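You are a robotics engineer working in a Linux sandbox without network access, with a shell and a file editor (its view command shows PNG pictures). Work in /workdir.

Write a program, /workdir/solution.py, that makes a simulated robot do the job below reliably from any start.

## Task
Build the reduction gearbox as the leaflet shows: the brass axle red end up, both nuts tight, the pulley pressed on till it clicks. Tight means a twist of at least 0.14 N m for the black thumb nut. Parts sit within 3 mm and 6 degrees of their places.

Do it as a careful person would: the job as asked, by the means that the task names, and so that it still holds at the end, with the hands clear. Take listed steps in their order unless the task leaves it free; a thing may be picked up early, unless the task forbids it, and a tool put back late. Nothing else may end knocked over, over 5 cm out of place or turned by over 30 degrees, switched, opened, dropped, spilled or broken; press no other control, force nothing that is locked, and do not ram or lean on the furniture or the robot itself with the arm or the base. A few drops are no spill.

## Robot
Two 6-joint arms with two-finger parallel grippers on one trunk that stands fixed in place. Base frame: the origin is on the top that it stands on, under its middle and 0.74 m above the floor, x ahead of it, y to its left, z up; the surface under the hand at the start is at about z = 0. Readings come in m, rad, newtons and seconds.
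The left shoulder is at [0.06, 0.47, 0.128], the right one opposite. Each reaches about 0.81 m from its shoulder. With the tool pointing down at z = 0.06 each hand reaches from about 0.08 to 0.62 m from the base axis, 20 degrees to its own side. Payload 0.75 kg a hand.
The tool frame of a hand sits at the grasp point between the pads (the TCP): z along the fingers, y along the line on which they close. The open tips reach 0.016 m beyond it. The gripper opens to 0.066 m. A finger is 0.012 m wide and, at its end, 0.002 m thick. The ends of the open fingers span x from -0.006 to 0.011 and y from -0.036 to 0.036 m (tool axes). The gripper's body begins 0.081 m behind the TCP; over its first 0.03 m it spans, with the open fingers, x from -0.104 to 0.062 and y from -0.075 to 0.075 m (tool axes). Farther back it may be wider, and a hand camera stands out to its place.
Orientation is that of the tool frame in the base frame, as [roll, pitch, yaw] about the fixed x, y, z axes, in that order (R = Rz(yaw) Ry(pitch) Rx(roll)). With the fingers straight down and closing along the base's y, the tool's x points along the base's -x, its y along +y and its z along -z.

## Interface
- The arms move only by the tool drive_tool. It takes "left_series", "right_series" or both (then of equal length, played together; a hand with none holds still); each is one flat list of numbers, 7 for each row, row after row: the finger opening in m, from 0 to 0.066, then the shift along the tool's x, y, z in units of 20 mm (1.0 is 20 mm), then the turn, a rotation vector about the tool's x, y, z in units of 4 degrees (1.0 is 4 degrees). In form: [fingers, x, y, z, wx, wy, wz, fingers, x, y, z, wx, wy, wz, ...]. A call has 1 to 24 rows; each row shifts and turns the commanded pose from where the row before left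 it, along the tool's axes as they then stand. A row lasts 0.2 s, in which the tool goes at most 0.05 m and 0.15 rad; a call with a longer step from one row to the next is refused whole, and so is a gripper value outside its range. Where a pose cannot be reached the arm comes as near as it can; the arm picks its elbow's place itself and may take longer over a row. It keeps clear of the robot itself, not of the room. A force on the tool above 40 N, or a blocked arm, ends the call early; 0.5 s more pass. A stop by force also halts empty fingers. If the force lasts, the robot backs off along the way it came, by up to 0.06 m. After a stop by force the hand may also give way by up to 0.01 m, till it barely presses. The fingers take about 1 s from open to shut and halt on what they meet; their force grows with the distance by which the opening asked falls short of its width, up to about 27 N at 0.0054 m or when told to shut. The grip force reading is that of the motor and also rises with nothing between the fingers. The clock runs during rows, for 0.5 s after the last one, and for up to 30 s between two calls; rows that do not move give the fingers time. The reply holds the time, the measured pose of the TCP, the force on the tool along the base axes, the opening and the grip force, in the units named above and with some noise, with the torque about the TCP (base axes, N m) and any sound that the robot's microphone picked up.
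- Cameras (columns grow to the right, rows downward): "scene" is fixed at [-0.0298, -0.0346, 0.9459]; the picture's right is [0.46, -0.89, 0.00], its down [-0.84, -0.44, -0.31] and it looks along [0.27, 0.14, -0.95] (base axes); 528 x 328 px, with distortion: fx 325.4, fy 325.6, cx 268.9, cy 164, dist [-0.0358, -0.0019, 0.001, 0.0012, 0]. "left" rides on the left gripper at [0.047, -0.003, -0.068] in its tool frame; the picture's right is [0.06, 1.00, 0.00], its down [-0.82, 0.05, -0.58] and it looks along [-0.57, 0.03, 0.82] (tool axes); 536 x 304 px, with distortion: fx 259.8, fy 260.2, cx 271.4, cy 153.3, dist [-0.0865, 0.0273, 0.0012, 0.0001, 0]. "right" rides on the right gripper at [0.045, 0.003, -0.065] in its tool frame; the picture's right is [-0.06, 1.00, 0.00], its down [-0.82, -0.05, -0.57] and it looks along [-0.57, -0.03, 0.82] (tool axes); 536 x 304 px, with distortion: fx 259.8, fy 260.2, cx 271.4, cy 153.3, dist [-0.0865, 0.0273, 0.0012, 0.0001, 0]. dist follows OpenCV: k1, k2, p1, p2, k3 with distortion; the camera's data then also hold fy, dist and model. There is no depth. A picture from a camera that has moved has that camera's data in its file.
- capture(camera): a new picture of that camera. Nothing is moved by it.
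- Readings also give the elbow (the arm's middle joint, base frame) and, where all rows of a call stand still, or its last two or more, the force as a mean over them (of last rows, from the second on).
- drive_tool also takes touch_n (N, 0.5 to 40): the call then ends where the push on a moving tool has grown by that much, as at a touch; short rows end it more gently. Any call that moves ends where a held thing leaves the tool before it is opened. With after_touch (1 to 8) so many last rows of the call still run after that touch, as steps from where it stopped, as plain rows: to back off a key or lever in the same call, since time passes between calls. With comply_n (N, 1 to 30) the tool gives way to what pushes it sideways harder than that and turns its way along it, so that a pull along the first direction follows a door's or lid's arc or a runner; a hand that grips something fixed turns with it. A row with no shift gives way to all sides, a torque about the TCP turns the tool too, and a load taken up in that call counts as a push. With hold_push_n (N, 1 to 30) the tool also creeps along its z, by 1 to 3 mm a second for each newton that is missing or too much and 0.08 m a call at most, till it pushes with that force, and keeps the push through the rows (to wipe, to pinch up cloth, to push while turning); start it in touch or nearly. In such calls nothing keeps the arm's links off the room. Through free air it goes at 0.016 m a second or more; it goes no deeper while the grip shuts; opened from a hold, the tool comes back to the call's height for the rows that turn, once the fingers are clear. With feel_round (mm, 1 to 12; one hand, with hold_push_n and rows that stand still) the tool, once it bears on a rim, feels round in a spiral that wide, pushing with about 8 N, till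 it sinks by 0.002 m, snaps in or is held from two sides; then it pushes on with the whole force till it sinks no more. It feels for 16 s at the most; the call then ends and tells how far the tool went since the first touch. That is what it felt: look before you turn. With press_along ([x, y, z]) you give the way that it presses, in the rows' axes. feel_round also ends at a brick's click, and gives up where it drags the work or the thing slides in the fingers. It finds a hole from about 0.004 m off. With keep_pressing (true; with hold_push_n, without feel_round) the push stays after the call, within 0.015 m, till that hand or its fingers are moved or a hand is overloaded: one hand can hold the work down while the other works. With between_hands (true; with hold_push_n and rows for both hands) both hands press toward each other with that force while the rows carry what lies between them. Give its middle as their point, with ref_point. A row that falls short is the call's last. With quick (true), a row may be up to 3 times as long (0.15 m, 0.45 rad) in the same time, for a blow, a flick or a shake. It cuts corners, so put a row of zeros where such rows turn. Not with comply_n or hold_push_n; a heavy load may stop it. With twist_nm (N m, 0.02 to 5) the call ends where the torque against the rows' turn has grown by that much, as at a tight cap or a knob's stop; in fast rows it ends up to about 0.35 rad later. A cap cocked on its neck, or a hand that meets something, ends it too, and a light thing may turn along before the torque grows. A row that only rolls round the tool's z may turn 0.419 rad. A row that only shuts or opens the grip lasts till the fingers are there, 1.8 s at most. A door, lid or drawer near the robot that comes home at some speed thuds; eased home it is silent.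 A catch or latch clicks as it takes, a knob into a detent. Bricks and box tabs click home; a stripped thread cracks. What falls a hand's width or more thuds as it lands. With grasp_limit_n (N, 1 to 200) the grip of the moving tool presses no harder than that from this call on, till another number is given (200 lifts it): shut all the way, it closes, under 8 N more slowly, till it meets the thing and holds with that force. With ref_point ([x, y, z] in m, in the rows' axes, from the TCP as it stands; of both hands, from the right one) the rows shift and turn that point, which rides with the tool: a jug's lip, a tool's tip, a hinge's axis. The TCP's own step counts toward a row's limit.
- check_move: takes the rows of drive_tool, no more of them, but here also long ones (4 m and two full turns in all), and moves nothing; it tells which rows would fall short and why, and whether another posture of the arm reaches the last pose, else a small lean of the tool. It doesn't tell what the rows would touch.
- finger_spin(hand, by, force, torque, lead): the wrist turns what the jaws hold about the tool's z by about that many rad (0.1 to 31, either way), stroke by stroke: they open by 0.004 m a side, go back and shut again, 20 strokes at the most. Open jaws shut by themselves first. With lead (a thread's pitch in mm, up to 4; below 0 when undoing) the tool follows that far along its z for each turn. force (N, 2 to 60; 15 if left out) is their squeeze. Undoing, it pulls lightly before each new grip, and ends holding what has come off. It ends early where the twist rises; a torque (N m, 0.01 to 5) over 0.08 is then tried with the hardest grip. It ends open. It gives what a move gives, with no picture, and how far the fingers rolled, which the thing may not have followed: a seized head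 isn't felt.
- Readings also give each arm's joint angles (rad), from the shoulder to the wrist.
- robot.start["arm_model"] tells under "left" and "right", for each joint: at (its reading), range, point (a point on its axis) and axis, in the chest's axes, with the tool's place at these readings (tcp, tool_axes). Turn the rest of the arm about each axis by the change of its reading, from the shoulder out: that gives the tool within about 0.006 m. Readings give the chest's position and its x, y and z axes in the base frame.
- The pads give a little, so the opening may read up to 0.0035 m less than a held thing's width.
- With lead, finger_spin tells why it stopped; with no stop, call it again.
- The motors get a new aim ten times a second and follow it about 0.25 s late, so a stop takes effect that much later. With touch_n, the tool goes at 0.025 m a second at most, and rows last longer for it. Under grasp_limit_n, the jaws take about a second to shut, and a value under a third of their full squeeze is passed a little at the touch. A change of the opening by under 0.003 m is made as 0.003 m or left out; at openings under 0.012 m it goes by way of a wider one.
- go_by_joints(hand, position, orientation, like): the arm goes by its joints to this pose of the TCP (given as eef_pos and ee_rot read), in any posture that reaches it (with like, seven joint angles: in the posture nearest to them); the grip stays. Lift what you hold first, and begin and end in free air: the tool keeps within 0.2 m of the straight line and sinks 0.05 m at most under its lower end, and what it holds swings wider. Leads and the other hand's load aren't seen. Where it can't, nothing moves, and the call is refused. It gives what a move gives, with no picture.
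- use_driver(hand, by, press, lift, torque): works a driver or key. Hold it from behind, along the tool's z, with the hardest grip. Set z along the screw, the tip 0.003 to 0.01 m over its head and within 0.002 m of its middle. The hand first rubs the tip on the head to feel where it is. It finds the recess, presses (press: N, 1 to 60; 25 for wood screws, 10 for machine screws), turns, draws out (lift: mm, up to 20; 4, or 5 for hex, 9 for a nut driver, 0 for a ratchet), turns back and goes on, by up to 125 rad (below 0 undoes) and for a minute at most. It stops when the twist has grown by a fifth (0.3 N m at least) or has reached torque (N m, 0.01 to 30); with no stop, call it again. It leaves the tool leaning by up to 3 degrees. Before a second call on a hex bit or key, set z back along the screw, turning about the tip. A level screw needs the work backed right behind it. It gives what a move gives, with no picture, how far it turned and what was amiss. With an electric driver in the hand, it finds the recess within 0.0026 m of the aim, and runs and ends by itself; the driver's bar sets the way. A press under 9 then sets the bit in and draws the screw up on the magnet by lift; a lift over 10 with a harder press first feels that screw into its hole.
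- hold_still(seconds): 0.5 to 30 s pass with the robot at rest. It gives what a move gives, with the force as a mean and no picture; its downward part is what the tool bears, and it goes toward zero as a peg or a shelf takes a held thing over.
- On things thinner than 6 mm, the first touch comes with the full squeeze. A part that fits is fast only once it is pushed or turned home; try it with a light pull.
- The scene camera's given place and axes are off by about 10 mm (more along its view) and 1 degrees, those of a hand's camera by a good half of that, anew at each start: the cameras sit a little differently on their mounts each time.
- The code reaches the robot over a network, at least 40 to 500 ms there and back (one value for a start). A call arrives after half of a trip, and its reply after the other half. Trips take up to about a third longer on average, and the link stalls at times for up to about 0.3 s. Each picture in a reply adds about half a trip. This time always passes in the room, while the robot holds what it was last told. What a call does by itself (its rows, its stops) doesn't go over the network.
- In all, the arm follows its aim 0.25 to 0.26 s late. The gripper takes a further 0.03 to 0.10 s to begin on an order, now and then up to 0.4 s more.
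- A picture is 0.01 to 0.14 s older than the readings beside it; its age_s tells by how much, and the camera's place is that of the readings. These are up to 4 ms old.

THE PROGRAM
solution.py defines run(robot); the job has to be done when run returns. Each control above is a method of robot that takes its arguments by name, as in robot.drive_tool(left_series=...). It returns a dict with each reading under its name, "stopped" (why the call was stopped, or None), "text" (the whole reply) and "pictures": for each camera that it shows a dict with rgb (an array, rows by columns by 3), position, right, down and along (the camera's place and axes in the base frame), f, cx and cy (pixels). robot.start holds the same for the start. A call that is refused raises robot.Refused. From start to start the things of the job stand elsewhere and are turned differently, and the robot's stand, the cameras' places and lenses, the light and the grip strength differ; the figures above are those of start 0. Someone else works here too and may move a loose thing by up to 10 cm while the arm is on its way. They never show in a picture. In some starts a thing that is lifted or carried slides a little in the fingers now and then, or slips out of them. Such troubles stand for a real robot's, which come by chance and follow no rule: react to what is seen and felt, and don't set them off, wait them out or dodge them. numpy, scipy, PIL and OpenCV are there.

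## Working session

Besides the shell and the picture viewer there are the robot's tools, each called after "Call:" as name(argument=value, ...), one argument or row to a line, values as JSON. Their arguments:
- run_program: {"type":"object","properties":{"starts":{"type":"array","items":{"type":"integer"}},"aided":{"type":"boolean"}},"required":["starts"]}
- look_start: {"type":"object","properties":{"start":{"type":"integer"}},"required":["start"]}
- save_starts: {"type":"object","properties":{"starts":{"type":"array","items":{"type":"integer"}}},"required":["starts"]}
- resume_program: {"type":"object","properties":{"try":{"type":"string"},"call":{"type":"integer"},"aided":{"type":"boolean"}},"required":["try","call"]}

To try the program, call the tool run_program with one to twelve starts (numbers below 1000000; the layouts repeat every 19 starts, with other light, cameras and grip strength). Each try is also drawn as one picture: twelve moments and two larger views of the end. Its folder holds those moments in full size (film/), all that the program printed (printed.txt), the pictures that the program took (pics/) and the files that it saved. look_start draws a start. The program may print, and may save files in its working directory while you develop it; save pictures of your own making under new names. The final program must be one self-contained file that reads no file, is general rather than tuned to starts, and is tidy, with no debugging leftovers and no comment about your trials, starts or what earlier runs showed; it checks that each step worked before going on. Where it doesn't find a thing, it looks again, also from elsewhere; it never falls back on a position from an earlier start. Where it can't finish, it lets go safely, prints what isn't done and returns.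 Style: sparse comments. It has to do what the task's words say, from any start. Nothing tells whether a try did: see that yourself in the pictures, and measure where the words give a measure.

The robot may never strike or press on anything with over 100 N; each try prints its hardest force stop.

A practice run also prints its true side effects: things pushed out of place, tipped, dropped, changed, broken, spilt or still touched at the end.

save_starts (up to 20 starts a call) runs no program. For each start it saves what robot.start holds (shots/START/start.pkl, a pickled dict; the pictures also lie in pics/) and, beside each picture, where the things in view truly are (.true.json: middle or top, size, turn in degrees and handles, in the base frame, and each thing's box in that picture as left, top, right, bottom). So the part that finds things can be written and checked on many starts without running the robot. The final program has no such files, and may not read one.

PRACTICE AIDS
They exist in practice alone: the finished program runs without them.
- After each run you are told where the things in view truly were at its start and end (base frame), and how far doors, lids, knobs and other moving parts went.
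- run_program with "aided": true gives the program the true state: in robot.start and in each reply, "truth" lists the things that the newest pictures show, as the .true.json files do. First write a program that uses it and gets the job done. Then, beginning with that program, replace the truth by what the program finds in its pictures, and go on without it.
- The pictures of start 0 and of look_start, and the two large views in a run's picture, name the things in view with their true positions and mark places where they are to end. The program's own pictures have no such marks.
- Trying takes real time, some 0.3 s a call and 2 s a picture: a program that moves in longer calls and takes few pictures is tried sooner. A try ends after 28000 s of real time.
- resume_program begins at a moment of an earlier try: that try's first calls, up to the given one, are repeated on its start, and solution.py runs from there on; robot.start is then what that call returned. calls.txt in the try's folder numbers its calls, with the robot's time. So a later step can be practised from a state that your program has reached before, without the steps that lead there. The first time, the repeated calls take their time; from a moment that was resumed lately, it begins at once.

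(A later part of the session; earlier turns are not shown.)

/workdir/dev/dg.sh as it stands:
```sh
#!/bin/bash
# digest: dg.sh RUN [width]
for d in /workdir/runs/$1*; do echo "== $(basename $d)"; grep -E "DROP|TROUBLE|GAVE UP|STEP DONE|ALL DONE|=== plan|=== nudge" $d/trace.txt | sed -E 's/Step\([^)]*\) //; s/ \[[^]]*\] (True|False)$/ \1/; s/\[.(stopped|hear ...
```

```bash
cd /workdir && cat src/b_shapes.py && ls runs | tail -30
```

```text
# ---------------------------------------------------------------- shapes

def circle(x, r, z):
    n = max(12, int(2.2 * r))
    a = (np.arange(n) + 0.5) * 2 * pi / n
    return np.c_[x + r * np.cos(a), r * np.sin(a), np.full(n, z), -np.sin(a), np.cos(a), np.zeros(n)]


def segment(a, b, step=4.):
    a, b = np.array(a, float), np.array(b, float)
    n = max(2, int(norm(b - a) / step))
    t = (np.arange(n)[:, None] + 0.5) / n
    return np.c_[a + t * (b - a), np.tile((b - a) / norm(b - a), (n, 1))]


def tooth_edges(count, z):
    pitch, edges = 2 * pi / count, []
    for side in (-1, 1):
        tip, root = (rot(0, 0, side * half * pitch) @ [0.6 * (count + out), 0, z]
                     for half, out in ((0.12, 2), (0.34, -2)))
        edges.append(np.r_[(tip + root) / 2, (tip - root) / norm(tip - root)])
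    edges.append([0.6 * (count + 2) - 0.15, 0, z, 0, 1, 0])
    pairs = np.reshape(edges, (-1, 3))
    return np.vstack([(pairs @ rot(0, 0, -k * pitch)).reshape(-1, 6) for k in range(count)])


class Shape:
    """Upright solids along the x axis, with the origin in the middle of the foot.

    rounds and cores: (x, radius, bottom, top), with and without clean edges; blocks: (half length,
    half width, bottom, top); rings: (x, radius, height); teeth: (count, bottom, top); paint:
    (colour, x, radius or half sizes, height).
    """

    def __init__(self, rounds=(), cores=(), blocks=(), rings=(), teeth=None, paint=()):
        self.rounds, self.blocks, self.rings, self.teeth, self.paint = rounds, blocks, rings, teeth, paint
        self.cores = [*cores] + ([(0, 0.6 * teeth[0] - 0.5, *teeth[1:])] if teeth else [])
        self.solids = [*rounds, *self.cores]
        self.height = max(solid[3] for solid in [*self.solids, *blocks])
        self.round = not blocks
        self.radius = max([solid[1] for solid in self.solids] + [block[0] for block in blocks])
        self.slender = self.radius < 4
        edges = [circle(*ring) for ring in rings] + [circle(x, r, z) for x, r, *ends in rounds for z in ends]
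        for length, width, *ends in blocks:
            for side, z in itertools.product((-1, 1), ends):
                edges += [segment((5 - length, side * width, z), (length - 5, side * width, z), 6),
                          segment((side * length, 5 - width, z), (side * length, width - 5, z))]
        self.fixed = np.vstack(edges + [np.zeros((0, 6))])
        self.lumps = [np.vstack([circle(x, r, z)[:, :3] for z in ends]) for x, r, *ends in self.solids]
        self.lumps += [grid(np.linspace(-length, length, 17), [-width, width], ends) for length, width, *ends in blocks]
        self.points, self.rest = np.vstack([*self.lumps, np.zeros(3)]), np.eye(4)
        if teeth:
            self.fine = tooth_edges(teeth[0], teeth[2])
            self.blurred = np.vstack([circle(0, 0.6 * teeth[0] + 0.3, z) for z in teeth[1:]])

    def carrying(self, part, x, z):
        """This shape with another one standing on it."""
        def moved(rows, across):
            return [(row[0] + across, row[1], *(height + z for height in row[2:])) for row in rows]

        cores = moved(part.cores, x)
        if part.teeth:
            cores.append((x, 0.6 * part.teeth[0] + 1.5, z + part.teeth[1], z + part.teeth[2]))
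        return Shape([*self.rounds, *moved(part.rounds, x)], self.cores + cores, [*self.blocks, *moved(part.blocks, 0)],
                     [*self.rings, *moved(part.rings, x)], paint=self.paint[:1])

    def edges(self, eye, fine=True):
        """Rows of point and direction, for the edges that can be seen from eye."""
        edges = [self.fixed]
        if self.teeth:
            edges.append(self.fine if fine and norm(eye) < TEETH_RANGE else self.blurred)
        for x, r, bottom, top in self.rounds:
            bearing = atan2(eye[1], eye[0] - x)
            half = acos(min(1, r / max(hypot(eye[0] - x, eye[1]), 1e-6)))
            if half > 0.5 and top - bottom > 4:
                for a in (bearing - half, bearing + half):
                    foot = x + r * cos(a), r * sin(a)
                    edges.append(segment((*foot, bottom + 1), (*foot, top - 1), 2.5))
        edges = np.vstack(edges)
        return edges[~self.hides(edges[:, :3], eye)]

    def hides(self, points, eye, slack=0.3):
        way = eye - points
        way[abs(way) < 1e-9] = 1e-9
        hidden = np.zeros(len(points), bool)
        for x, r, bottom, top in self.solids:
            out = points[:, :2] - [x, 0]
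            a, b = (way[:, :2] ** 2).sum(1), (out * way[:, :2]).sum(1)
            root = np.sqrt(np.maximum(b * b - a * ((out ** 2).sum(1) - (r - slack) ** 2), 0))
            levels = (np.array([[bottom + slack], [top - slack]]) - points[:, 2]) / way[:, 2]
            hidden |= (np.maximum((-b - root) / a, levels.min(0)).clip(0)
                       < np.minimum((root - b) / a, levels.max(0)).clip(None, 1))
        for length, width, bottom, top in self.blocks:
            low = (np.array([-length, -width, bottom]) + slack - points) / way
            high = (np.array([length, width, top]) - slack - points) / way
            hidden |= np.minimum(low, high).max(1).clip(0) < np.maximum(low, high).min(1).clip(None, 1)
        return hidden

    def distance(self, points):
        x, y, z = points.T
        sides = [(np.hypot(x - at, y) - r, bottom, top) for at, r, bottom, top in self.solids]
        sides += [(np.maximum(abs(x) - length, abs(y) - width), bottom, top)
                  for length, width, bottom, top in self.blocks]
        return np.min([np.maximum(side, np.maximum(bottom - z, z - top)) for side, bottom, top in sides], 0)


class Tipped:
    """A round part that lies on its side with its top toward +x; rest is its upright frame."""
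    round, teeth = False, None

    def __init__(self, upright, paint):
        self.upright, self.paint, self.slender = upright, paint, upright.slender
        self.rest = frame(rot(0, pi / 2, 0), (-upright.height / 2, 0, upright.radius))
        self.radius, self.height = max(upright.radius, upright.height / 2), 2 * upright.radius
        self.lumps = [apply(self.rest, lump) for lump in upright.lumps]
        self.points = apply(self.rest, upright.points)

    def edges(self, eye):
        edges = self.upright.edges(apply(inv(self.rest), eye), fine=False)
        return np.c_[apply(self.rest, edges[:, :3]), edges[:, 3:] @ self.rest[:3, :3].T]

    def hides(self, points, eye, slack=0.3):
        return self.upright.hides(apply(inv(self.rest), points), apply(inv(self.rest), eye), slack)

    def distance(self, points):
        return self.upright.distance(apply(inv(self.rest), points))


TEETH_RANGE = 260.
POCKET, FIRST, MIDDLE, OUTPUT, POSTS = -55., -25., 7.4, 42.2, (-84., 84.)
BUSHES = FIRST, MIDDLE, OUTPUT
SLOTS = {-38.: 'steel axle', 0.: 'steel axle', 38.: 'brass axle'}
SHAPES = {
    'bed': Shape(blocks=[(97.85, 31.95, 0.5, 21.9)],
                 rounds=[(x, 7.42, 22, 33.7) for x in BUSHES] + [(x, 6.35, 22, 66.5) for x in POSTS]
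                 + [(x, 2.73, 66.5, 79.7) for x in POSTS],
                 rings=[(POCKET, 12.2, 22), (OUTPUT, 12, 22)] + [(x, 3.95, 34) for x in BUSHES],
                 paint=[('blue', 0, (98, 32), 19), ('red', OUTPUT, 12, 22)]),
    'bridge plate': Shape(blocks=[(95.9, 11.9, 0, 6)],
                          rings=[(x, 3.4, 6) for x in BUSHES + POSTS] + [(OUTPUT, 9, 6)],
                          paint=[('pale', 0, (96, 12), 6), ('red', OUTPUT, 9, 6)]),
    'rack': Shape(blocks=[(56, 13, 0, 3.8)], rounds=[(x, 7.9, 3.8, 17.5) for x in SLOTS],
                  rings=[(x, 3, 4.8) for x in (-19, 19)],
                  paint=[('dark', 0, (56, 13), 4), ('red', 38, 3.5, 65)]),
    'motor': Shape(rounds=[(0, 11.65, 1, 27.8)], teeth=(14, 28, 36.2), paint=[('brass', 0, 9, 35)]),
    'steel axle': Shape(rounds=[(0, 2.87, 1, 52.85)], rings=[(0, 1.96, 54.1)]),
    'brass axle': Shape(rounds=[(0, 2.87, 1, 64.85)], rings=[(0, 1.96, 66.1)]),
    'long collar': Shape(rounds=[(0, 6.42, 0.3, 17.7)], rings=[(0, 3.15, 17.45)], paint=[('black', 0, 7.5, 9)]),
    'short collar': Shape(rounds=[(0, 6.38, 0.4, 8.65)], rings=[(0, 3.15, 8.4)], paint=[('orange', 0, 7, 5)]),
    'white gear': Shape(teeth=(36, 0, 6), cores=[(0, 8.5, 6, 16)], rings=[(0, 3.17, 16)],
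                        paint=[('pale', 0, 21, 6), ('dark', 0, 5, 14)]),
    'yellow gear': Shape(teeth=(40, 0, 6), cores=[(0, 8.5, 6, 16)], rings=[(0, 3.17, 16)],
                         paint=[('yellow', 0, 24, 5)]),
    'green gear': Shape(teeth=(44, 0, 6), rounds=[(0, 8, 6, 14)], rings=[(0, 3.17, 14)],
                        paint=[('green', 0, 26.5, 5)]),
    'thumb nut': Shape(rounds=[(0, 10.85, 3, 11.9)], rings=[(0, 3, 11.9)], paint=[('black', 0, 11.5, 6)]),
    'pulley': Shape(rounds=[(0, 17, 0.7, 14)], paint=[('red', 0, 17.5, 8)]),
    'upturned white gear': Shape(teeth=(36, 10, 16), cores=[(0, 8.5, 0, 10)], rings=[(0, 3.17, 16)],
                                 paint=[('pale', 0, 21, 16), ('dark', 0, 4, 16)]),
    'upturned yellow gear': Shape(teeth=(40, 10, 16), cores=[(0, 8.5, 0, 10)], rings=[(0, 3.17, 16)],
                                  paint=[('yellow', 0, 24, 14)]),
    'upturned green gear': Shape(teeth=(44, 8, 14), cores=[(0, 8, 0, 8)], rings=[(0, 3.17, 14)],
                                 paint=[('green', 0, 26.5, 12)]),
    'upturned thumb nut': Shape(rounds=[(0, 10.85, 0.1, 9), (0, 7.9, 9, 11.9)]),
    'upturned pulley': Shape(rounds=[(0, 17, 0.7, 14)], rings=[(0, 3, 14)]),
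}
SHAPES.update({'lying ' + kind: Tipped(SHAPES[kind], paint) for kind, paint in {
    'motor': [('odd', -4, (14, 11), 14), ('brass', 14, 6, 14)],
    'steel axle': [('gleam', 0, (27, 0.8), 3)],
    'brass axle': [('gleam', 0, (33, 0.8), 3), ('red', 28, 4, 3)],
    'long collar': [('black', 0, (9, 6.5), 7)],
    'short collar': [('orange', 0, (5, 6.5), 7)],
    'thumb nut': [('black', 0, (6, 11), 11)],
    'pulley': [('red', 0, (8, 17), 17)]}.items()})
# What tells an underside: a colour, a radius where it is and one where it is not.
UNDERSIDES = {'thumb nut': ('brass', 5.7, 9.7), 'pulley': ('black', 1.2, 9)}


class Thing:
    """Something on the table. Its form is its kind, with a word in front where it does not stand upright."""

    def __init__(self, kind, pose):
        self.kind = self.form = kind
        self.pose = self.home = pose
        self.shape, self.lost = SHAPES[kind], False

    def shaped(self, form):
        return self.shape if form == self.form else SHAPES[form]

    def become(self, form, pose):
        self.shape, self.form, self.pose, self.lost = self.shaped(form), form, pose, False

    @property
    def lying(self):
        return self.form.startswith('lying')

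    @property
    def rod(self):
        """Whether it is a lying axle."""
        return self.lying and 'axle' in self.kind

    @property
    def upturned(self):
        return self.form.startswith('upturned')

    def covers(self, pose, margin=3):
        """Whether the middle of pose lies within this thing's outline, on the same level."""
        return self.shape.distance(apply(inv(self.pose) @ pose, [[0, 0, 3.5]]))[0] < margin
048_start3
048_start5
048_start6
048_start9
049_start0
049_start1
049_start10
049_start16
049_start3
049_start5
049_start6
049_start9
050_start11
050_start12
050_start13
050_start14
050_start15
050_start17
050_start2
050_start4
050_start7
050_start8
051_start0
051_start1
051_start10
051_start16
051_start3
051_start5
051_start6
051_start9
```

```bash
cd /workdir && cat src/d_arm.py
```

```text
# ---------------------------------------------------------------- arms

JOINTS = [0, 1, 3, 4, 5, 6]
FINE = [1, 3, 4, 5]
OPEN = 66.


class Arm:
    """One arm. Joint values q are the motors' readings; pose(q) is where the tool truly is."""

    def __init__(self, robot, side):
        self.robot, self.side = robot, side
        start = robot.start
        model = start['arm_model'][side]
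        points = np.array(model['point']) * 1000
        self.shoulder = points[1] + np.array(start['chest position']) * 1000
        upper = points[3] - points[1]
        self.upper, self.fore = norm(upper), norm(points[5] - points[3])
        self.hand = norm(np.array(model['tcp']) * 1000 - points[5])
        self.bend = asin(np.cross(model['axis'][1], UP) @ upper / self.upper) - model['at'][1]
        self.mirror = np.sign(model['axis'][0][2])
        self.signs = np.array([self.mirror, 1, 1, self.mirror, 1, self.mirror])
        self.low, self.high = np.array(model['range'])[JOINTS].T
        self.errors, self.offset = np.zeros(len(ERROR_PRIOR)), np.eye(4)
        self.band, self.sag = np.ones(6), np.zeros(6)
        self.grip, self.heard = OPEN, ''
        self.read(start)
        self.aim = self.q.copy()
        self.told_mount = inv(self.chain(self.q)[0]) @ camera_pose(start['pictures'][side])
        self.mount = self.told_mount

    def chain(self, q):
        """The tool's frame, and each joint's axis and a point on it."""
        R1 = rot(0, 0, q[0])
        elbow = self.shoulder + R1 @ [sin(q[1] + self.bend), 0, cos(q[1] + self.bend)] * self.upper
        R3 = R1 @ rot(0, q[1] + q[2] - pi / 2, 0)
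        wrist = elbow + R3[:, 0] * self.fore
        R4 = R3 @ rot(q[3], 0, 0)
        R = R4 @ rot(0, q[4] + pi / 2, 0) @ rot(0, 0, q[5])
        axes = np.array([UP, R1[:, 1], R1[:, 1], R3[:, 0], R4[:, 1], R[:, 2]])
        points = np.array([self.shoulder, self.shoulder, elbow, wrist, wrist, wrist])
        return frame(R, wrist + R[:, 2] * self.hand), axes, points

    def solve(self, T):
        d = T[:3, 3] - T[:3, 2] * self.hand - self.shoulder
        span = max(abs(self.upper - self.fore) + 1, min(norm(d), self.upper + self.fore - 0.01))
        inner = acos((self.upper ** 2 + span ** 2 - self.fore ** 2) / (2 * self.upper * span))
        outer = acos((span ** 2 - self.upper ** 2 - self.fore ** 2) / (2 * self.upper * self.fore))
        q = [atan2(d[1], d[0]), atan2(hypot(d[0], d[1]), d[2]) - inner - self.bend, outer + self.bend]
        W = (rot(0, 0, q[0]) @ rot(0, q[1] + q[2] - pi / 2, 0)).T @ T[:3, :3] @ rot(0, -pi / 2, 0)
        return np.array(q + [atan2(W[1, 0], -W[2, 0]), acos(np.clip(W[0, 0], -1, 1)), atan2(W[0, 1], W[0, 2])])

    def jacobian(self, q, point=None):
        T, axes, points = self.chain(q)
        point = T[:3, 3] if point is None else point
        return np.vstack([np.cross(axes, point - points).T, axes.T])

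    def load(self, q):
        """The lever, in dm, of the hand's weight about each joint."""
        T, axes, points = self.chain(q)
        return (np.cross(apply(T, HAND_MASS) - points, -UP) * axes).sum(1) / 100

    def error_terms(self, q):
        """How zero offsets, give under the arm's weight and play turn each joint."""
        load = self.load(q)
        return np.hstack([np.eye(6), np.diag(load - [0, 4.5, 2.8, 0, 0, 0])[:, 1:5],
                          np.diag(np.tanh(load * 15))[:, 3:5]])

    def wobble(self, q):
        """Covariance of the hand's twist in the room that no calibration explains."""
        J, A = self.jacobian(q, np.zeros(3)), adjoint(self.chain(q)[0])
        return J @ np.diag(JOINT_WOBBLE ** 2) @ J.T + A @ spread_of(.25, .25, .25, .05, .05, .05) @ A.T

    def links(self, q):
        return q + self.error_terms(q) @ self.errors

    def pose(self, q=None):
        return self.chain(self.links(self.q if q is None else q))[0] @ self.offset

    def joints(self, T):
        q = self.solve(T @ inv(self.offset))
        return q - self.error_terms(q - self.errors[:6]) @ self.errors

    def read(self, reply):
        side = self.side
        self.reply = reply
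        q = np.array(reply[side + '_joint angles'])[JOINTS] * self.signs
        J, miss = self.jacobian(q)[:3], np.array(reply[side + '_eef_pos']) * 1000 - self.chain(q)[0][:3, 3]
        self.q = q + J.T @ np.linalg.solve(J @ J.T + np.eye(3) * 150 ** 2, miss)
        self.gap = reply[side + '_finger_gap'] * 1000
        self.heard += reply.get('heard', '')
        self.force = np.array(reply.get(side + '_mean force', reply[side + '_wrist_force']))

    def rows(self, aims):
        series, last = [], self.chain(self.aim)[0]
        for aim in aims:
            T = self.chain(aim)[0]
            step = untwist(inv(last) @ T)
            series += [self.grip / 1000, *(step[:3] / 20), *(step[3:] / radians(4))]
            last = T
        return {self.side + '_series': [float(value) for value in series]}

    def send(self, aims, **options):
        """Plays a list of joint aims, one row each, and tells whether it got to the end."""
        for first in range(0, len(aims), 24):
            batch = aims[first:first + 24]
            self.read(self.robot.drive_tool(**self.rows(batch), **options))
            stopped, short = self.reply['stopped'] or '', 'out of reach' in self.reply['text']
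            self.aim = self.q.copy() if stopped or short else batch[-1]
            if 'left the tool' in stopped:
                raise Trouble('the part slipped out of the fingers')
            if short:
                raise Trouble(f'the {self.side} hand fell short of its aim')
            if stopped:
                return False
        return True

    def cramped(self, T):
        """Whether the hand is so near the robot's body that the robot may not take it there."""
        return norm(apply(T, [0, 0, -90]) - [*self.shoulder[:2], 100]) < 200 or norm(T[:2, 3]) < 125

    def admits(self, T, spare):
        """Asks the robot whether the hand can come down to T, with some room to spare."""
        body = min(self.shoulder[:2], np.zeros(2), key=lambda centre: norm(centre - T[:2, 3])) - T[:2, 3]
        T = shift(*body * spare / norm(body), 0) @ T
        start, end = (frame(M[:3, :3], (*M[:2, 3], 200)) for M in (self.pose(), T))
        path = [self.joints(start), *self.line(end, 40, self.joints(start))[::-6][::-1], self.joints(T)]
        return 'fall short' not in self.robot.check_move(**self.rows(path))['text']

    def squeeze(self, T):
        """The cost of a pose's nearness to the robot's body."""
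        for spare, cost in ((0, np.inf), (4, 4), (8, 1.5)):
            if self.cramped(T) and not self.admits(T, spare):
                return cost
        return 0

    def lead(self, q, way):
        """The aim that brings the joints to q against their sag and friction, when they come that way."""
        load = abs(self.load(q))
        sag = SAG + SAG_BY_LOAD * load + self.sag
        return q - sag + way * self.band * (FRICTION + FRICTION_BY_LOAD * load)

    def ways(self, path):
        """For each point of a joint path, the way that each joint last went; 0 for one that has stayed."""
        last, way = self.q, np.zeros(6)
        for q in path:
            moves = abs(q - last) > LEAST_MOVE
            way, last = np.where(moves, np.sign(q - last), way), np.where(moves, q, last)
            yield way

    def track(self, path, learn=True):
        """Follows a joint path. Each aim leads its joint by the friction, and at the end lets off."""
        ways = list(self.ways(path))
        aims = list(map(self.lead, path, ways))
        waits = 2 if len(path) > 1 and abs(path[-1] - path[-2]).max() > 0.02 else 1
        done = self.send(self.spaced(aims + aims[-1:] * waits + [self.lead(path[-1], 0)]))
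        if done and learn:
            miss = np.clip(self.q - path[-1], -0.008, 0.008) * abs(ways[-1])
            self.sag += 0.5 * miss
            self.band = np.clip(self.band - 0.15 * miss * ways[-1] / (FRICTION + 3 * FRICTION_BY_LOAD), 0.4, 2)
        return done

    def nudged(self, q, T, point):
        """Joint values near q that put a point of the tool where T has it, by the shoulder's pitch and the wrist."""
        q = q.copy()
        for _ in range(3):
            P = self.pose(q)
            miss = np.r_[apply(T, point) - apply(P, point), rotvec(T[:3, :3] @ P[:3, :3].T)[2]]
            q[FINE] += np.linalg.solve(self.jacobian(q, apply(P, point))[np.ix_([0, 1, 2, 5], FINE)], miss)
        return q

    def finely(self, T, point, tilt=1.):
        """Joint values for a small move. The base and the elbow stick and jerk, so they stay up to that tilt."""
        q = self.nudged(self.q, T, point)
        return q if norm(untwist(inv(T) @ self.pose(q))[3:]) < radians(tilt) else self.joints(T)

    def press(self, poses, point, force):
        """Leads the tool through poses that lie close together, while a point of it bears down with a force."""
        path = [self.finely(poses[0], point, 1.8)]
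        for T in poses[1:]:
            path.append(self.nudged(path[-1], T, point))
        give = -self.jacobian(path[0], apply(poses[0], point))[2] * force / STIFFNESS
        aims = [self.lead(q, np.r_[way[0], np.sign(give[1]), way[2:]]) + give for q, way in zip(path, self.ways(path))]
        return self.send(self.spaced(aims + aims[-1:] * 2))

    def ease(self):
        """Stops pressing, and stays."""
        self.send(self.spaced([self.lead(self.q, 0)]))

    def spaced(self, aims):
        out, last = [], self.aim
        for aim in aims:
            step = untwist(inv(self.chain(last)[0]) @ self.chain(aim)[0])
            n = int(max(norm(step[:3]) / 42, norm(step[3:]) / 0.135, abs(aim - last).max() / 0.2)) + 1
            out += [last + (aim - last) * (i + 1) / n for i in range(n)]
            last = aim
        return out

    def line(self, T, step, start=None, bow=0.):
        """Joint path on which the tool turns evenly and goes straight, or in a bow away from the robot."""
        q0, q1 = self.q if start is None else start, self.joints(T)
        A, B = self.chain(q0)[0], self.chain(q1)[0]
        spin = q1[5] - q0[5]
        n = int(max((norm(B[:3, 3] - A[:3, 3]) + bow) / step, abs(q1 - q0).max() / 0.13)) + 1
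        path = []
        for t in np.arange(1, n + 1) / n:
            z = A[:3, 2] * (1 - t) + B[:3, 2] * t
            z /= norm(z)
            y = np.cross(z, [1, 0, 0])
            y /= norm(y)
            place = A[:3, 3] * (1 - t) + B[:3, 3] * t + bow * sin(pi * t) * np.array([1, 0, 0.3])
            q = self.solve(frame(np.c_[np.cross(y, z), y, z], place))
            path.append(np.r_[q[:5], q0[5] + spin * t])
        return path

    def go(self, T, step=30., learn=True):
        return self.track(self.line(T, step), learn)

    def look(self):
        return View(self.robot.capture(camera=self.side)['pictures'][self.side], self)

    def polar(self, radius, inward, lean, height):
        yaw = -radians(inward) * np.sign(self.shoulder[1])
        place = self.shoulder[:2] + [radius * cos(yaw), radius * sin(yaw)]
        return frame(tool_down(yaw, radians(lean)), (*place, height))

    def fingers(self, gap, **options):
        self.grip = gap
        self.send([self.aim], **options)

    def roll(self, angle, pace=0.4, **options):
        """Turns the last joint alone, by pace in each row."""
        n = int(abs(angle) / pace) + 1
        return self.send([self.aim + np.eye(6)[5] * angle * (i + 1) / n for i in range(n)], **options)

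    def sync(self):
        """Gives the arm an absolute aim at the place where it stands."""
        aim = self.lead(self.q, 0)
        T = self.chain(aim)[0]
        with suppress(self.robot.Refused):
            self.read(self.robot.go_by_joints(
                hand=self.side, position=(T[:3, 3] / 1000).tolist(),
                orientation=Rotation.from_matrix(T[:3, :3]).as_euler('xyz').tolist(),
                like=np.insert(aim * self.signs, 2, 0).tolist()))
            self.aim = aim


FRICTION, FRICTION_BY_LOAD = np.array([[4, 2, 3.5, 2.5, 3, 4], [0, 2.6, 2, 0, 0, 0]]) / 1000
SAG, SAG_BY_LOAD = np.array([[0, -4, 0, 0, -1, 0], [0, 5, 3.5, 0, 0, 0]]) / 1000
LEAST_MOVE = np.array([1, 2.5, 1, 1, 1, 1]) / 1000
STIFFNESS = np.array([160, 320, 320, 70, 70, 70]) * 1000.
JOINT_WOBBLE = np.radians([0.07, 0.07, 0.07, 0.2, 0.15, 0.15])
OFFSET_PRIOR = spread_of(0.6, 0.6, 1.5, 0.25, 0.25, 0.25)
HAND_MASS = np.array([-10., 0., -110.])
ERROR_PRIOR = np.radians([0.7, 0.7, 0.7, 2.5, 2.5, 3., .1, .1, .5, .5, .2, .2])


def camera_pose(picture):
    U, _, V = np.linalg.svd(np.array([picture['right'], picture['down'], picture['along']]).T)
    return frame(U @ V, np.array(picture['position']) * 1000)
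```

```bash
cd /workdir && for s in 0 3; do echo == $s; dev/dg.sh 051_start$s 130 | tail -25; tail -5 runs/051_start$s/printed.txt | cut -c1-200; done; tail -30 runs/051_start0/trace.txt | cut -c1-230
```

```text
== 0
== 051_start0
[90] DROP motor [259.3 371.8 111.9] 
[90] TROUBLE forced slip 
[215] GAVE UP the motor was not found
motor: forced slip
== 3
[1976] === plan long collar 1.06 right lean 8.00 False
[1994] DROP long collar [208.9  23.  120.1] 
[1994] TROUBLE forced slip 
[2027] === plan lying long collar 1.17 right lean 35.00 True
[2055] === plan long collar 1.24 right lean 8.00 False
[2093] STEP DONE long collar
[2093] === plan short collar 4.19 right lean -16.00 False
[2108] DROP short collar [298.9  -5.6  32.3] 
[2108] TROUBLE forced slip 
[2121] === plan short collar 1.57 left lean 0.00 False
[2162] STEP DONE short collar
[2162] === plan white gear 0.27 right lean 0.00 False
[2178] DROP white gear [177.4 -29.  112.6] 
[2178] TROUBLE forced slip 
[2197] === plan white gear 0.23 right lean 0.00 False
[2238] STEP DONE white gear
[2238] === plan yellow gear 0.22 left lean 0.00 False
[2255] DROP yellow gear [304.1  76.  112.2] 
[2255] TROUBLE forced slip 
[2268] === plan yellow gear 0.08 left lean 0.00 False
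[2308] STEP DONE yellow gear
[2308] === plan green gear 0.11 left lean 0.00 False
[2325] DROP green gear [206.9  22.8 121.7] 
[2325] TROUBLE forced slip 
[2440] GAVE UP the green gear was not found
long collar: forced slip
short collar: forced slip
white gear: forced slip
yellow gear: forced slip
green gear: forced slip
[156] search motor [] true None
[158] search motor [] true None
[161] search motor [] true None
[163] search motor [] true None
[165] search motor [] true None
[167] search motor [] true None
[169] search motor [] true None
[172] search motor [] true None
[174] search motor [] true None
[176] search motor [] true None
[178] search motor [] true None
[180] search motor [] true None
[182] search motor [] true None
[184] search motor [] true None
[186] search motor [] true None
[188] search motor [] true None
[190] search motor [] true None
[192] search motor [] true None
[195] search motor [] true None
[197] search motor [] true None
[199] search motor [] true None
[201] search motor [] true None
[203] search motor [] true None
[205] search motor [] true None
[207] search motor [] true None
[209] search motor [] true None
[211] search motor [] true None
[213] search motor [] true None
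[215] search motor [] true None
[215] GAVE UP the motor was not found
```

```bash
cd /workdir && dev/dg.sh 051_start3 130 | head -60 | cut -c1-130; sed -n 1,400p runs/051_start0/trace.txt | grep -vE "search motor \[\]" | tail -22 | cut -c1-250; ls runs/051_start0 runs/051_start0/film | head -40
```

```text
== 051_start3
[151] DROP motor [259.6 392.7  74.2] 
[151] TROUBLE forced slip 
[168] === plan lying motor 0.38 left lean 35.00 True
[1785] STEP DONE motor
[1801] DROP steel axle [196.  197.4 115.3] 
[1801] TROUBLE forced slip 
[1818] === plan lying steel axle 5.03 left lean 0.00 False
[1840] === plan lying steel axle 2.49 right lean 35.00 True
[1882] STEP DONE steel axle
[1918] STEP DONE steel axle
[1955] STEP DONE brass axle
[1955] === plan long collar 1.16 right lean 8.00 False
[1963] TROUBLE the long collar is not where it was 
[1976] === plan long collar 1.06 right lean 8.00 False
[1994] DROP long collar [208.9  23.  120.1] 
[1994] TROUBLE forced slip 
[2027] === plan lying long collar 1.17 right lean 35.00 True
[2055] === plan long collar 1.24 right lean 8.00 False
[2093] STEP DONE long collar
[2093] === plan short collar 4.19 right lean -16.00 False
[2108] DROP short collar [298.9  -5.6  32.3] 
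[2108] TROUBLE forced slip 
[2121] === plan short collar 1.57 left lean 0.00 False
[2162] STEP DONE short collar
[2162] === plan white gear 0.27 right lean 0.00 False
[2178] DROP white gear [177.4 -29.  112.6] 
[2178] TROUBLE forced slip 
[2197] === plan white gear 0.23 right lean 0.00 False
[2238] STEP DONE white gear
[2238] === plan yellow gear 0.22 left lean 0.00 False
[2255] DROP yellow gear [304.1  76.  112.2] 
[2255] TROUBLE forced slip 
[2268] === plan yellow gear 0.08 left lean 0.00 False
[2308] STEP DONE yellow gear
[2308] === plan green gear 0.11 left lean 0.00 False
[2325] DROP green gear [206.9  22.8 121.7] 
[2325] TROUBLE forced slip 
[2440] GAVE UP the green gear was not found
[73]   found thumb nut [489.8 -67.9] 6
[73]   found short collar [480.9 174.7] 6
[73]   found long collar [215.   73.3] 15
[73]   found motor [263.9 366.6] 2
[73]   found steel axle [231.3 322.9] 0
[73]   found steel axle [231.3 284.9] 0
[73]   found brass axle [231.2 246.9] 0
[73] === plan Step(kind='motor', x=-55.0, seat=6, low=15.5, mouth=22) motor 4.34 left lean 8.00 [-0.5 -0.2  2.6 -0.   0.7  0.5] False
[78] sees motor 0.73 1.00 [-1.5  3.7 -0.7  0.2  0.2 -1.5] in tool [  9.2   1.1 131.1] true None
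[80] settled 0 [-0.2 -0.2  0.5] [0.8 0.6 0.4]
[81] sees motor 0.74 1.00 [-0.  -0.  -0.7  0.   0.1 -0.1] in tool [10.5 -0.6 65.6] true None
[82] settled 0 [-1.3  0.  -0.1] [-0.4  0.4 -0.2]
[83] sees motor 0.79 1.00 [ 0.5 -0.2 -0.8 -0.1  0.   0.1] in tool [ 4.7  0.4 32.8] true None
[85] settled 1 [-0.7  0.2 -0.5] [-1.6  0.1  1. ]
[86] sees motor 0.75 1.00 [ 0.1 -0.1 -0.8 -0.1 -0.  -0.1] in tool [ 4.4 -0.6 27.4] true None
[87] shut 22.60 27.10 [-0.5 -0.3  0.8]
[89] held 22.60 0.71 0.85 moved [-0.2 -0.1  0.2] up [-6.9  0.2] est [261.5 371.3  31.2] true None
[89] === deliver 3.61 15.50 [-1.3  0.9  0.9  0.2  1.4 -0.8]
[90] DROP motor [259.3 371.8 111.9] ['heard: thud']
[90] TROUBLE forced slip ['heard: thud']
[98] search motor [(np.float64(0.43), 'lying motor', array([346., 458.,   0.]), -2.73)] true None
[215] GAVE UP the motor was not found
runs/051_start0:
calls.txt
ck_0073_step.pkl
ck_0090_step.pkl
ck_0094_recovered.pkl
film
film.png
log.pkl
pics
printed.txt
solution.py
trace.txt
v0078.jpg
v0081.jpg
v0083.jpg
v0086.jpg
v0089.jpg
v0096.jpg
v0098.jpg
v0101.jpg
v0105.jpg
v0108.jpg
v0110.jpg
v0112.jpg
v0115.jpg
v0117.jpg
v0119.jpg
v0121.jpg
v0123.jpg
v0125.jpg
v0127.jpg
v0129.jpg
v0131.jpg
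v0133.jpg
v0135.jpg
v0138.jpg
v0140.jpg
v0142.jpg
v0144.jpg
v0146.jpg
```

```bash
cd /workdir && awk -F'[][]' '$2>=168 && $2<=260' runs/051_start3/trace.txt | cut -c1-220 | head -60; echo ...; awk -F'[][]' '$2>=1750 && $2<=1790' runs/051_start3/trace.txt | cut -c1-220 | tail -30
```

```text
[168] search motor [(np.float64(0.7), 'lying motor', array([265., 415.,   0.]), 1.37), (np.float64(0.64), 'lying motor', array([265., 416.,   0.]), 1.37)] true None
[168] === plan Step(kind='motor', x=-55.0, seat=6, low=15.5, mouth=22) lying motor 0.38 left lean 35.00 [ 0.3 -0.   2.5 -0.7  1.   2.5] True
[171] sees lying motor 0.00 0.00 [0. 0. 0. 0. 0. 0.] in tool [ 70.7  -2.9 111.9] true None
[173] settled 0 [0.1 0.8 0.4] [-0.2  0.4  0.9]
[174] sees lying motor 0.62 0.90 [ 2.3  0.1 -0.2 -0.2 -0.6 -0.2] in tool [27.4 -0.8 46. ] true None
[175] settled 0 [-0.1 -0.5 -0.2] [ 1.1  0.2 -0.3]
[176] sees lying motor 0.55 1.00 [ 0.4  0.1 -0.6  0.  -0.1 -0.3] in tool [12.1 -0.8 25.6] true None
[177] settled 0 [-0.2 -0.3  0.3] [ 1.1 -0.2  0.7]
[178] sees lying motor 0.49 1.00 [-0.4 -0.1 -0.5 -0.1 -0.4  0.5] in tool [ 8.8 -0.4 22. ] true None
[179] shut 22.50 31.20 [ 0.4 -0.3  0.3]
[181] held 22.50 0.70 0.97 moved [ 0.  -0.1  0.7] up [46.7  0.3] est [262.6 400.3  44.1] true None
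...
[1766] bed 0.84 0.68 [-0.5 -0.7  0.4  0.   0.2  0.1] at [169.9  11.1   1.2] true None
[1770] settled 2 [0.2 0.1 0. ] [ 0.7 -1.4 -0.5]
[1771] settled 0 [ 0.2 -0.   1.1] [ 0.2  0.5 -0.9]
[1773] push 4 [-0.2  0.1 11.3] [0.1 0.5 0.7] 
[1774] push 4 [-0.3 -0.9  8.5] [-0.3 -0.7  1.1] 
[1775] push 4 [-0.   0.5  5.6] [ 0.5 -0.5  1.8] 
[1776] push 4 [-0.1  0.3  1.5] [0.  1.2 2.1] 
[1777] push 4 [-0.2 -1.1 -0.7] [0.3 1.1 2.7] 
[1778] push 4 [-0.2  0.1 -1.5] [-0.4  0.6  3.6] 
[1779] push 4 [-0.2  0.2 -1.7] [-0.9  0.7  4.8] 
[1780] push 8 [-0.5  0.3 -1.7] [-0.9  2.3  8.2] 
[1785] STEP DONE motor
[1785] === plan Step(kind='steel axle', x=-25.0, seat=22, low=22, mouth=34) steel axle 0.00 left lean 8.00 [-0.7 -0.3  2.6 -0.1  0.7  0.1] False
[1789] sees steel axle 0.72 0.75 [-0.5 -0.4 -0.2 -0.1 -0.   0.1] in tool [  6.4  -0.1 125.9] true None
```

View /workdir/runs/051_start0/film.png

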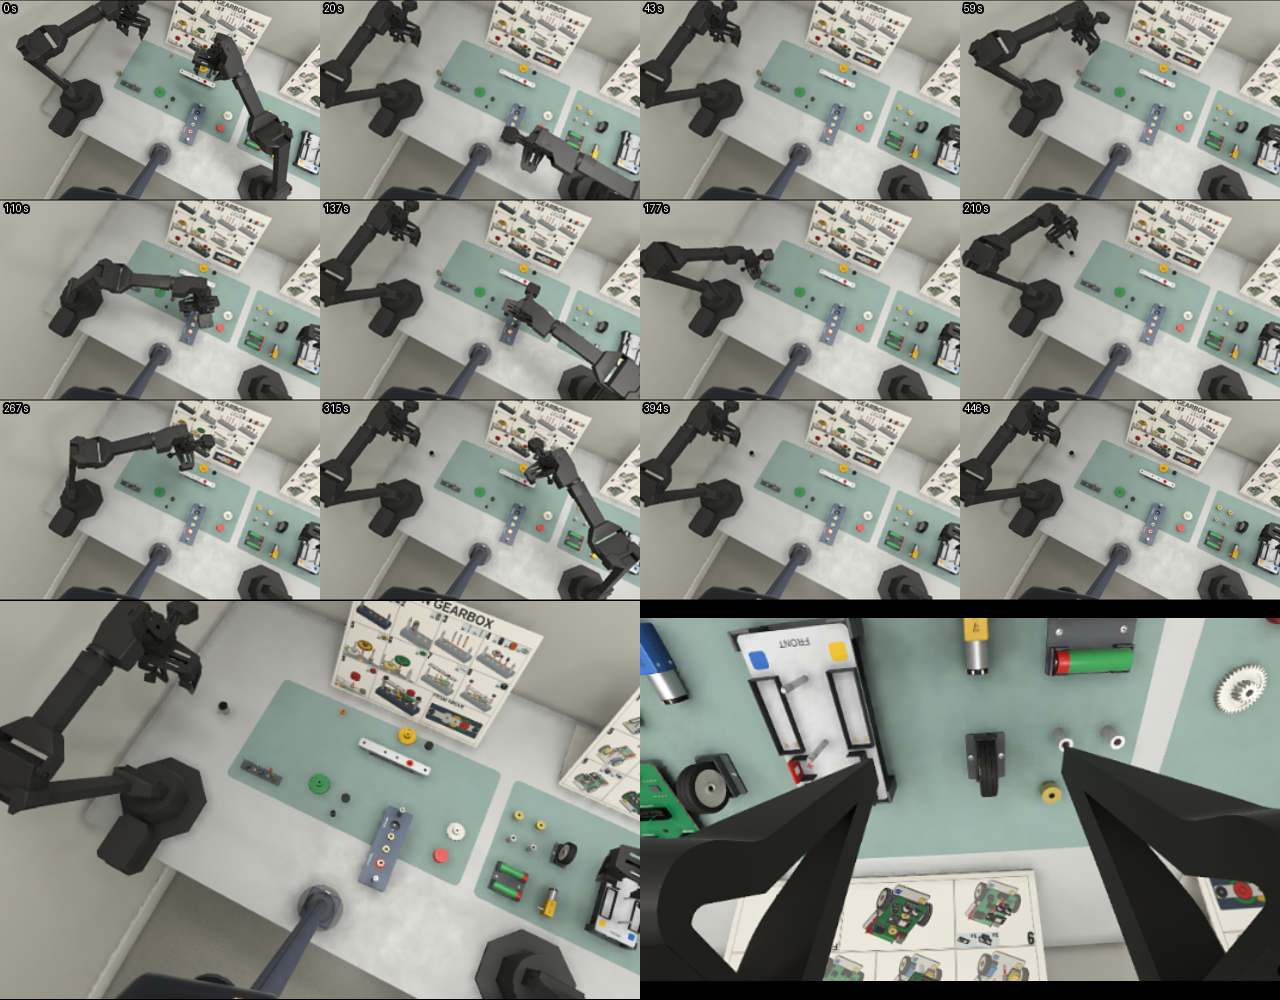

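```bash
cd /workdir && awk '{print $2,$3,$4}' runs/051_start3/calls.txt | sed -n 178,186p; grep -c check_move runs/051_start3/calls.txt; sed -n '181p;183p;1700p' runs/051_start3/calls.txt | cut -c1-200; awk -F'[][]' '$2>=182 && $2<=1766' runs/051_start3/trace.txt | cut -c1-200 | head -12; for d in runs/04[346]* runs/05*; do echo -n "$(basename $d):$(grep -c check_move $d/calls.txt) "; done
```

```text
229.2 s capture
230.5 s drive_tool
232.8 s drive_tool
233.0 s capture
233.5 s check_move
233.8 s check_move
234.0 s check_move
234.2 s check_move
234.5 s check_move
1586
181 233.0 s capture
183 233.8 s check_move
1700 653.5 s check_move
[1573] === lay down motor 4.48 [204.  177.9  26.4]
[1578] held 22.50 0.76 0.96 moved [-0.3 -0.1  0.9] up [46.6  0.3] est [198.6 180.9  17.8] true None
[1579] set down [199.5 180.6   2.7] [-0.8  2.  -0.6]
[1631] === plan Step(kind='motor', x=-55.0, seat=6, low=15.5, mouth=22) motor 4.37 left lean 8.00 [-1.1  0.   2.3  0.   0.7 -0.4] False
[1635] sees motor 0.72 1.00 [-2.7 -1.4 -0.1  0.  -0.1  2.4] in tool [  1.    0.6 130.7] true None
[1637] settled 0 [ 0.6  0.8 -0.8] [-0.4  0.1  0.2]
[1638] sees motor 0.68 1.00 [-0.3  0.3 -0.8 -0.   0.4  0.2] in tool [ 8.7 -1.4 64.7] true None
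[1639] settled 0 [0.6 0.9 0.5] [-0.5  0.2 -0.2]
[1640] sees motor 0.80 1.00 [ 0.5  0.1 -0.5  0.2 -0.  -0. ] in tool [ 5.6 -1.7 32.7] true None
[1644] settled 3 [-0.  -0.3 -0.1] [ 0.3 -1.6  0.6]
[1645] sees motor 0.76 1.00 [ 0.1  0.2 -0.7  0.1  0.  -0.1] in tool [ 4.4 -0.2 27.3] true None
[1646] shut 22.50 30.90 [ 0.9 -0.9  1. ]
043_start48:44 043_start49:0 043_start50:193 043_start51:0 043_start52:0 043_start53:6 043_start54:72 043_start55:0 044_start56:0 044_start57:0 044_start58:0 044_start59:38 044_start60:171 044_start61:9 044_start62:0 044_start63:0 044_start64:0 044_start65:0 044_start66:20 046_start67:0 046_start68:0 046_start69:155 046_start70:0 046_start71:0 046_start72:0 046_start73:42 046_start74:0 046_start75:3 046_start76:0 046_start77:0 046_start78:74 050_start11:27 050_start12:259 050_start13:0 050_start14:3 050_start15:0 050_start17:0 050_start2:156 050_start4:0 050_start7:1 050_start8:0 051_start0:0 051_start1:31 051_start10:44 051_start16:42 051_start3:1586 051_start5:0 051_start6:0 051_start9:27 
```

```bash
cd /workdir && cp -r src dev/src_051 && cat dev/ed.py && cat src/c_vision.py | sed -n 175,357p
```

```text
def sub(f,a,b):
    s=open(f).read(); assert s.count(a)==1,(f,a,s.count(a)); open(f,'w').write(s.replace(a,b))
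def between(f,a,b,new):
    s=open(f).read(); assert s.count(a)==1,(f,a,s.count(a)); i=s.index(a); j=s.index(b,i+1); open(f,'w').write(s[:i]+new+s[j:])
G='/workdir/src/g_job.py'
        blur = 0.35 * step * self.focal[0] / max(norm(pose[:3, 3] - self.eye), 60)
        image = cv2.GaussianBlur(self.slopes, (0, 0), blur) * hypot(1, blur)
        shifts = offsets @ (pose if axes is None else axes)[:3, :3].T
        best = -1, pose
        for turned in (pose @ flat(0, 0, turn) for turn in turns):
            edges = self.outline(shape, turned, others)[0]
            if len(edges) < 6:
                continue
            relative = inv(self.camera) @ turned
            u, v = self.place_edges(edges, relative)[2].T
            points = apply(relative, edges[:, :3]) + (shifts @ self.camera[:3, :3])[:, None]
            slopes = self.sample(image, self.project(points))
            across = (slopes * np.c_[u * u, 2 * u * v, v * v]).sum(2).clip(0)
            along = (slopes[..., 0] + slopes[..., 2] - across).clip(0)
            contrast = (np.sqrt(across) - np.sqrt(along)).clip(0)
            scores = (contrast / (contrast + plenty)).mean(1)
            if scores.max() > best[0]:
                best = scores.max(), shift(*shifts[scores.argmax()]) @ turned
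        return best[1]

    def nearest_edges(self, edges, relative, reach):
        """For each edge point: the picture's edge near it, the normal, its weight and its bright side."""
        pixels, along, normals = self.place_edges(edges, relative)
        steps = np.arange(-reach - 1, reach + 1.1, 0.5)
        line = pixels[:, None] + steps[:, None] * normals[:, None]
        profile = sum(self.sample(self.image, line + k * along[:, None]) for k in (-0.8, 0, 0.8)) / 3
        change, steps = profile[:, 2:] - profile[:, :-2], steps[1:-1]
        slope = norm(change, axis=2)
        peaks = (slope[:, 1:-1] >= slope[:, 2:]) & (slope[:, 1:-1] > slope[:, :-2])
        merit = peaks * np.sqrt(slope[:, 1:-1]) * np.exp(-0.5 * (steps[1:-1] / reach) ** 2)
        i, j = np.arange(len(edges)), merit.argmax(1) + 1
        a, b, c = slope[i, j - 1], slope[i, j], slope[i, j + 1]
        offset = (steps[j] + 0.25 * (a - c) / np.minimum(a - 2 * b + c, -1e-9)).clip(-reach, reach)
        weights = ((b / np.sqrt(profile[i, j].mean(1) + 0.05) - 0.016) / 0.06).clip(0, 1) * peaks.any(1)
        return pixels + offset[:, None] * normals, normals, weights, np.sign(change[i, j].sum(1))

    def fit(self, shape, pose, spread, others=(), start=None, reaches=(3, 2, 1.5)):
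        """Moves a shape that is expected at pose till its edges lie on the picture's.

        Bright areas may bleed over their edges, and the shape may seem a little wider or slimmer.
        """
        prior = np.diag(np.r_[np.zeros(6), 0.2 ** -2, (0.1 / shape.radius) ** -2])
        prior[:6, :6] = np.linalg.inv(spread)
        expected, relative = (inv(self.camera) @ M for M in (pose, pose if start is None else start))
        slack = np.zeros(2)
        for reach in reaches:
            edges, seen = self.outline(shape, self.camera @ relative, others)
            if len(edges) < 6:
                return Fit(pose, spread, 0., 0., expected, np.zeros((6, 6)), np.zeros(6))
            found, normals, weights, bright = self.nearest_edges(edges, relative, reach)
            for _ in range(3):
                points = apply(relative, edges[:, :3])
                gain = normals * self.focal / points[:, 2:]
                gain = np.c_[gain, -(gain * points[:, :2]).sum(1) / points[:, 2]] @ relative[:3, :3]
                J = np.c_[gain, np.cross(edges[:, :3], gain), bright, (gain * edges[:, :3])[:, :2].sum(1)]
                miss = ((self.project(points) - found) * normals).sum(1) + J[:, 6:] @ slack
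                trust = weights / (1 + (miss / (0.3 * reach)) ** 2) / 0.4 ** 2 * min(1, 60 / len(edges))
                H, g = J.T @ (J * trust[:, None]), J.T @ (trust * miss)
                step = -np.linalg.solve(H + prior, g + prior @ np.r_[untwist(inv(expected) @ relative), slack])
                relative, slack = relative @ twist(step[:6]), slack + step[6:]
        support = np.mean(np.sqrt(weights) * np.exp(-0.5 * (miss / 0.7) ** 2))
        information = H[:6, :6] - H[:6, 6:] @ np.linalg.solve((H + prior)[6:, 6:], H[6:, :6])
        pull = -np.linalg.solve(information + 0.01 * prior[:6, :6], (g + H @ step)[:6])
        return Fit(self.camera @ relative, np.linalg.inv(information + prior[:6, :6]), support, seen,
                   relative, information, pull)

    def uncovered(self, things, floor):
        """Mask of the pixels that show neither the fingers nor what stands of these things above floor."""
        mask = np.ones_like(self.free)
        for thing in things:
            for lump in thing.shape.lumps:
                lump = apply(thing.pose, lump)
                points = apply(inv(self.camera), lump)
                points = points[points[:, 2] > 10]
                if len(points) and lump[:, 2].max() > floor + 2:
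                    cv2.fillConvexPoly(mask, cv2.convexHull(self.project(points).round().astype(np.int32)), 0)
        return self.free & cv2.erode(mask, np.ones((5, 5), np.uint8))

    def contrast(self, colour, size, ground, step, yaws, mask):
        """For each yaw, a map over ground of how much a patch of that size stands out in that colour."""
        points = apply(inv(self.camera), ground)
        pixels = self.project(points)
        free = self.sample(mask, pixels) * (points[..., 2] > 20) * ((points ** 2).sum(2) < SIGHT ** 2)
        layer = np.dstack([self.sample(self.colour(colour), pixels) * free, free]).astype(np.float32)
        for yaw in yaws:
            if colour == 'gleam':
                left, right = (cv2.warpAffine(layer, np.c_[np.eye(2), side / step * np.array([cos(yaw), -sin(yaw)])],
                                              free.shape) for side in (-3, 3))
                rise = gleaming(left[..., 0], layer[..., 0], right[..., 0]) * left[..., 1] * right[..., 1] * free
                yield cv2.filter2D(rise, -1, paint_kernels(size, yaw, step)[0])
                continue
            inside, around = (cv2.filter2D(layer, -1, kernel, borderType=cv2.BORDER_CONSTANT)
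                              for kernel in paint_kernels(size, yaw, step))
            contrast = inside[..., 0] / (inside[..., 1] + 0.01) - around[..., 0] / (around[..., 1] + 0.01)
            yield np.where((inside[..., 1] > 0.6) & (around[..., 1] > 0.4) & (contrast > 0.1), contrast.clip(0, 1), -9)

    def proposals(self, shape, floor, centre, reach, most, others):
        """Poses on a level floor, near centre, where the picture has the shape's colours."""
        step = 1.25 if shape.slender else 2.5 if shape.radius < 40 else 4.
        axis = np.arange(-reach - shape.radius - 8, reach + shape.radius + 8, step, np.float32)
        ground = grid(axis + centre[0], axis + centre[1], [floor]).reshape(len(axis), len(axis), 3)
        yaws = [0.] if shape.round else np.radians(np.arange(0, 360, 7.5))
        scores = np.zeros((len(yaws), len(axis), len(axis)), np.float32)
        mask = self.uncovered(others, floor + 22 * shape.slender)
        for colour, x, size, z in reversed(shape.paint):
            maps = list(self.contrast(colour, size, ground + z * UP, step, yaws[:24 if np.ndim(size) else 1], mask))
            if x:
                maps = [cv2.dilate(maps[0], np.ones((3, 3), np.uint8))]
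            for score, yaw, contrast in zip(scores, yaws, itertools.cycle(maps)):
                score += np.roll(contrast, (-round(x * cos(yaw) / step), -round(x * sin(yaw) / step)), (0, 1))
            if scores.max() < 0:
                return []
        best, found = scores.max(0) / len(shape.paint), []
        while len(found) < most and best.max() > 0.25:
            i, j = np.unravel_index(best.argmax(), best.shape)
            found.append((best[i, j], flat(*ground[i, j, :2], yaws[scores[:, i, j].argmax()], floor)))
            best[np.hypot.outer(axis - axis[i], axis - axis[j]) < shape.radius + 6] = 0
        return found

    def poles(self, shape, pose, others):
        """Proposals for an axle that stands near pose. It mirrors the table, so only its edges tell."""
        tiles = [shift(*offset) @ pose for offset in grid([-40, 0, 40], [-40, 0, 40], [0])]
        poses = [self.search(shape, tile, (21, 21, 0), 1.5, others) for tile in tiles]
        return [(0.6, pose) for pose in poses if self.facing(pose) < 0.965]

    def match(self, shape, pose, reach, spread, others=()):
        """Searches near pose, within reach along its axes, and then fits."""
        if shape.slender and not shape.round:
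            return self.gleam(shape, pose, reach, spread, others)
        small = shape.radius < 40
        turns = [0] if shape.round else np.linspace(-1, 1, 9 if small else 3) * min(5, max(reach)) / shape.radius
        if shape.teeth and norm(pose[:3, 3] - self.eye) < TEETH_RANGE:
            turns = np.arange(5) / 5 * 2 * pi / shape.teeth[0]
        step = max(0.5, max(reach) / 7, np.prod(np.add(reach, 0.25)) ** (1 / 3) / 6)
        start = self.search(shape, pose, reach, step, others, turns)
        if small:
            pose = frame(start[:3, :3], pose[:3, 3])
        return self.fit(shape, pose, spread, others, start)

    def gleam(self, shape, pose, reach, spread, others):
        """Finds a lying axle by its bright middle, as its dark flanks fade into its shadow."""
        bright = self.colour('gleam')
        along = np.arange(-shape.radius - 4.5, shape.radius + 5, 1.5)
        beyond = abs(along) > shape.radius
        offsets = grid(np.arange(-reach[0], reach[0] + 0.1), np.arange(-reach[1], reach[1] + 0.1, 0.5), [0])
        best = 0., 0., pose
        for turned in (pose @ flat(0, 0, turn) for turn in np.radians(np.arange(-10, 10.1))):
            line = apply(turned, grid(along, [0], [3.2]))
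            across = np.cross(turned[:3, 0], line - self.eye)
            across /= norm(across, axis=1, keepdims=True)
            shown = np.all([self.shows(line + side * across, others) for side in (-3, 0, 3)], 0)
            points = line + (offsets @ turned[:3, :3].T)[:, None]
            left, middle, right = (self.sample(bright, self.project(apply(inv(self.camera), points + side * across)))
                                   for side in (-2.8, 0, 2.8))
            rise = gleaming(left, middle, right) * shown
            scores = (rise[:, ~beyond].sum(1) - rise[:, beyond].sum(1)) / (shown[~beyond].sum() + 2)
            scores -= 0.002 * abs(offsets[:, 0])
            if scores.max() > best[0]:
                best = scores.max(), shown[~beyond].mean(), turned @ shift(*offsets[scores.argmax()])
        pose = self.search(shape, best[2], (reach[0], 0, 0), 0.5, others)
        return Fit(pose, spread, *best[:2], None, None, None)

    def shows_underside(self, kind, pose):
        """Whether the top of a part that is thought to be at pose looks like its underside."""
        if kind not in UNDERSIDES or self.facing(pose) < 0.5:
            return False
        colour, *radii = UNDERSIDES[kind]
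        rings = [apply(inv(self.camera) @ pose, circle(0, r, SHAPES[kind].height)[None, :, :3]) for r in radii]
        inner, outer = (np.median(self.sample(self.colour(colour), self.project(ring))) for ring in rings)
        trace('  underside', inner - outer) if inner - outer > 0.15 else None  # dev
        return inner - outer > 0.4

    def hunt(self, shape, pose, reach, others=()):
        """A rough search for a long thing that has been pushed and turned."""
        return self.search(shape, pose, (reach, reach, 0), 3., others, np.radians(np.arange(-15, 16, 2.5)))

    def fit_mount(self):
        """Finds where the camera truly sits, from the fingers in the picture."""
        fingers, start = Fingers(self.gap), self.tool
        for reach, step in (((20, 16, 24), 2), ((3, 3, 5), 0.5)):
            start = self.search(fingers, start, reach, step, None, plenty=0.5)
        fit = self.fit(fingers, self.tool, spread_of(8, 8, 10, 0.5, 0.5, 0.5), None, start)
        return inv(fit.relative), fit
```

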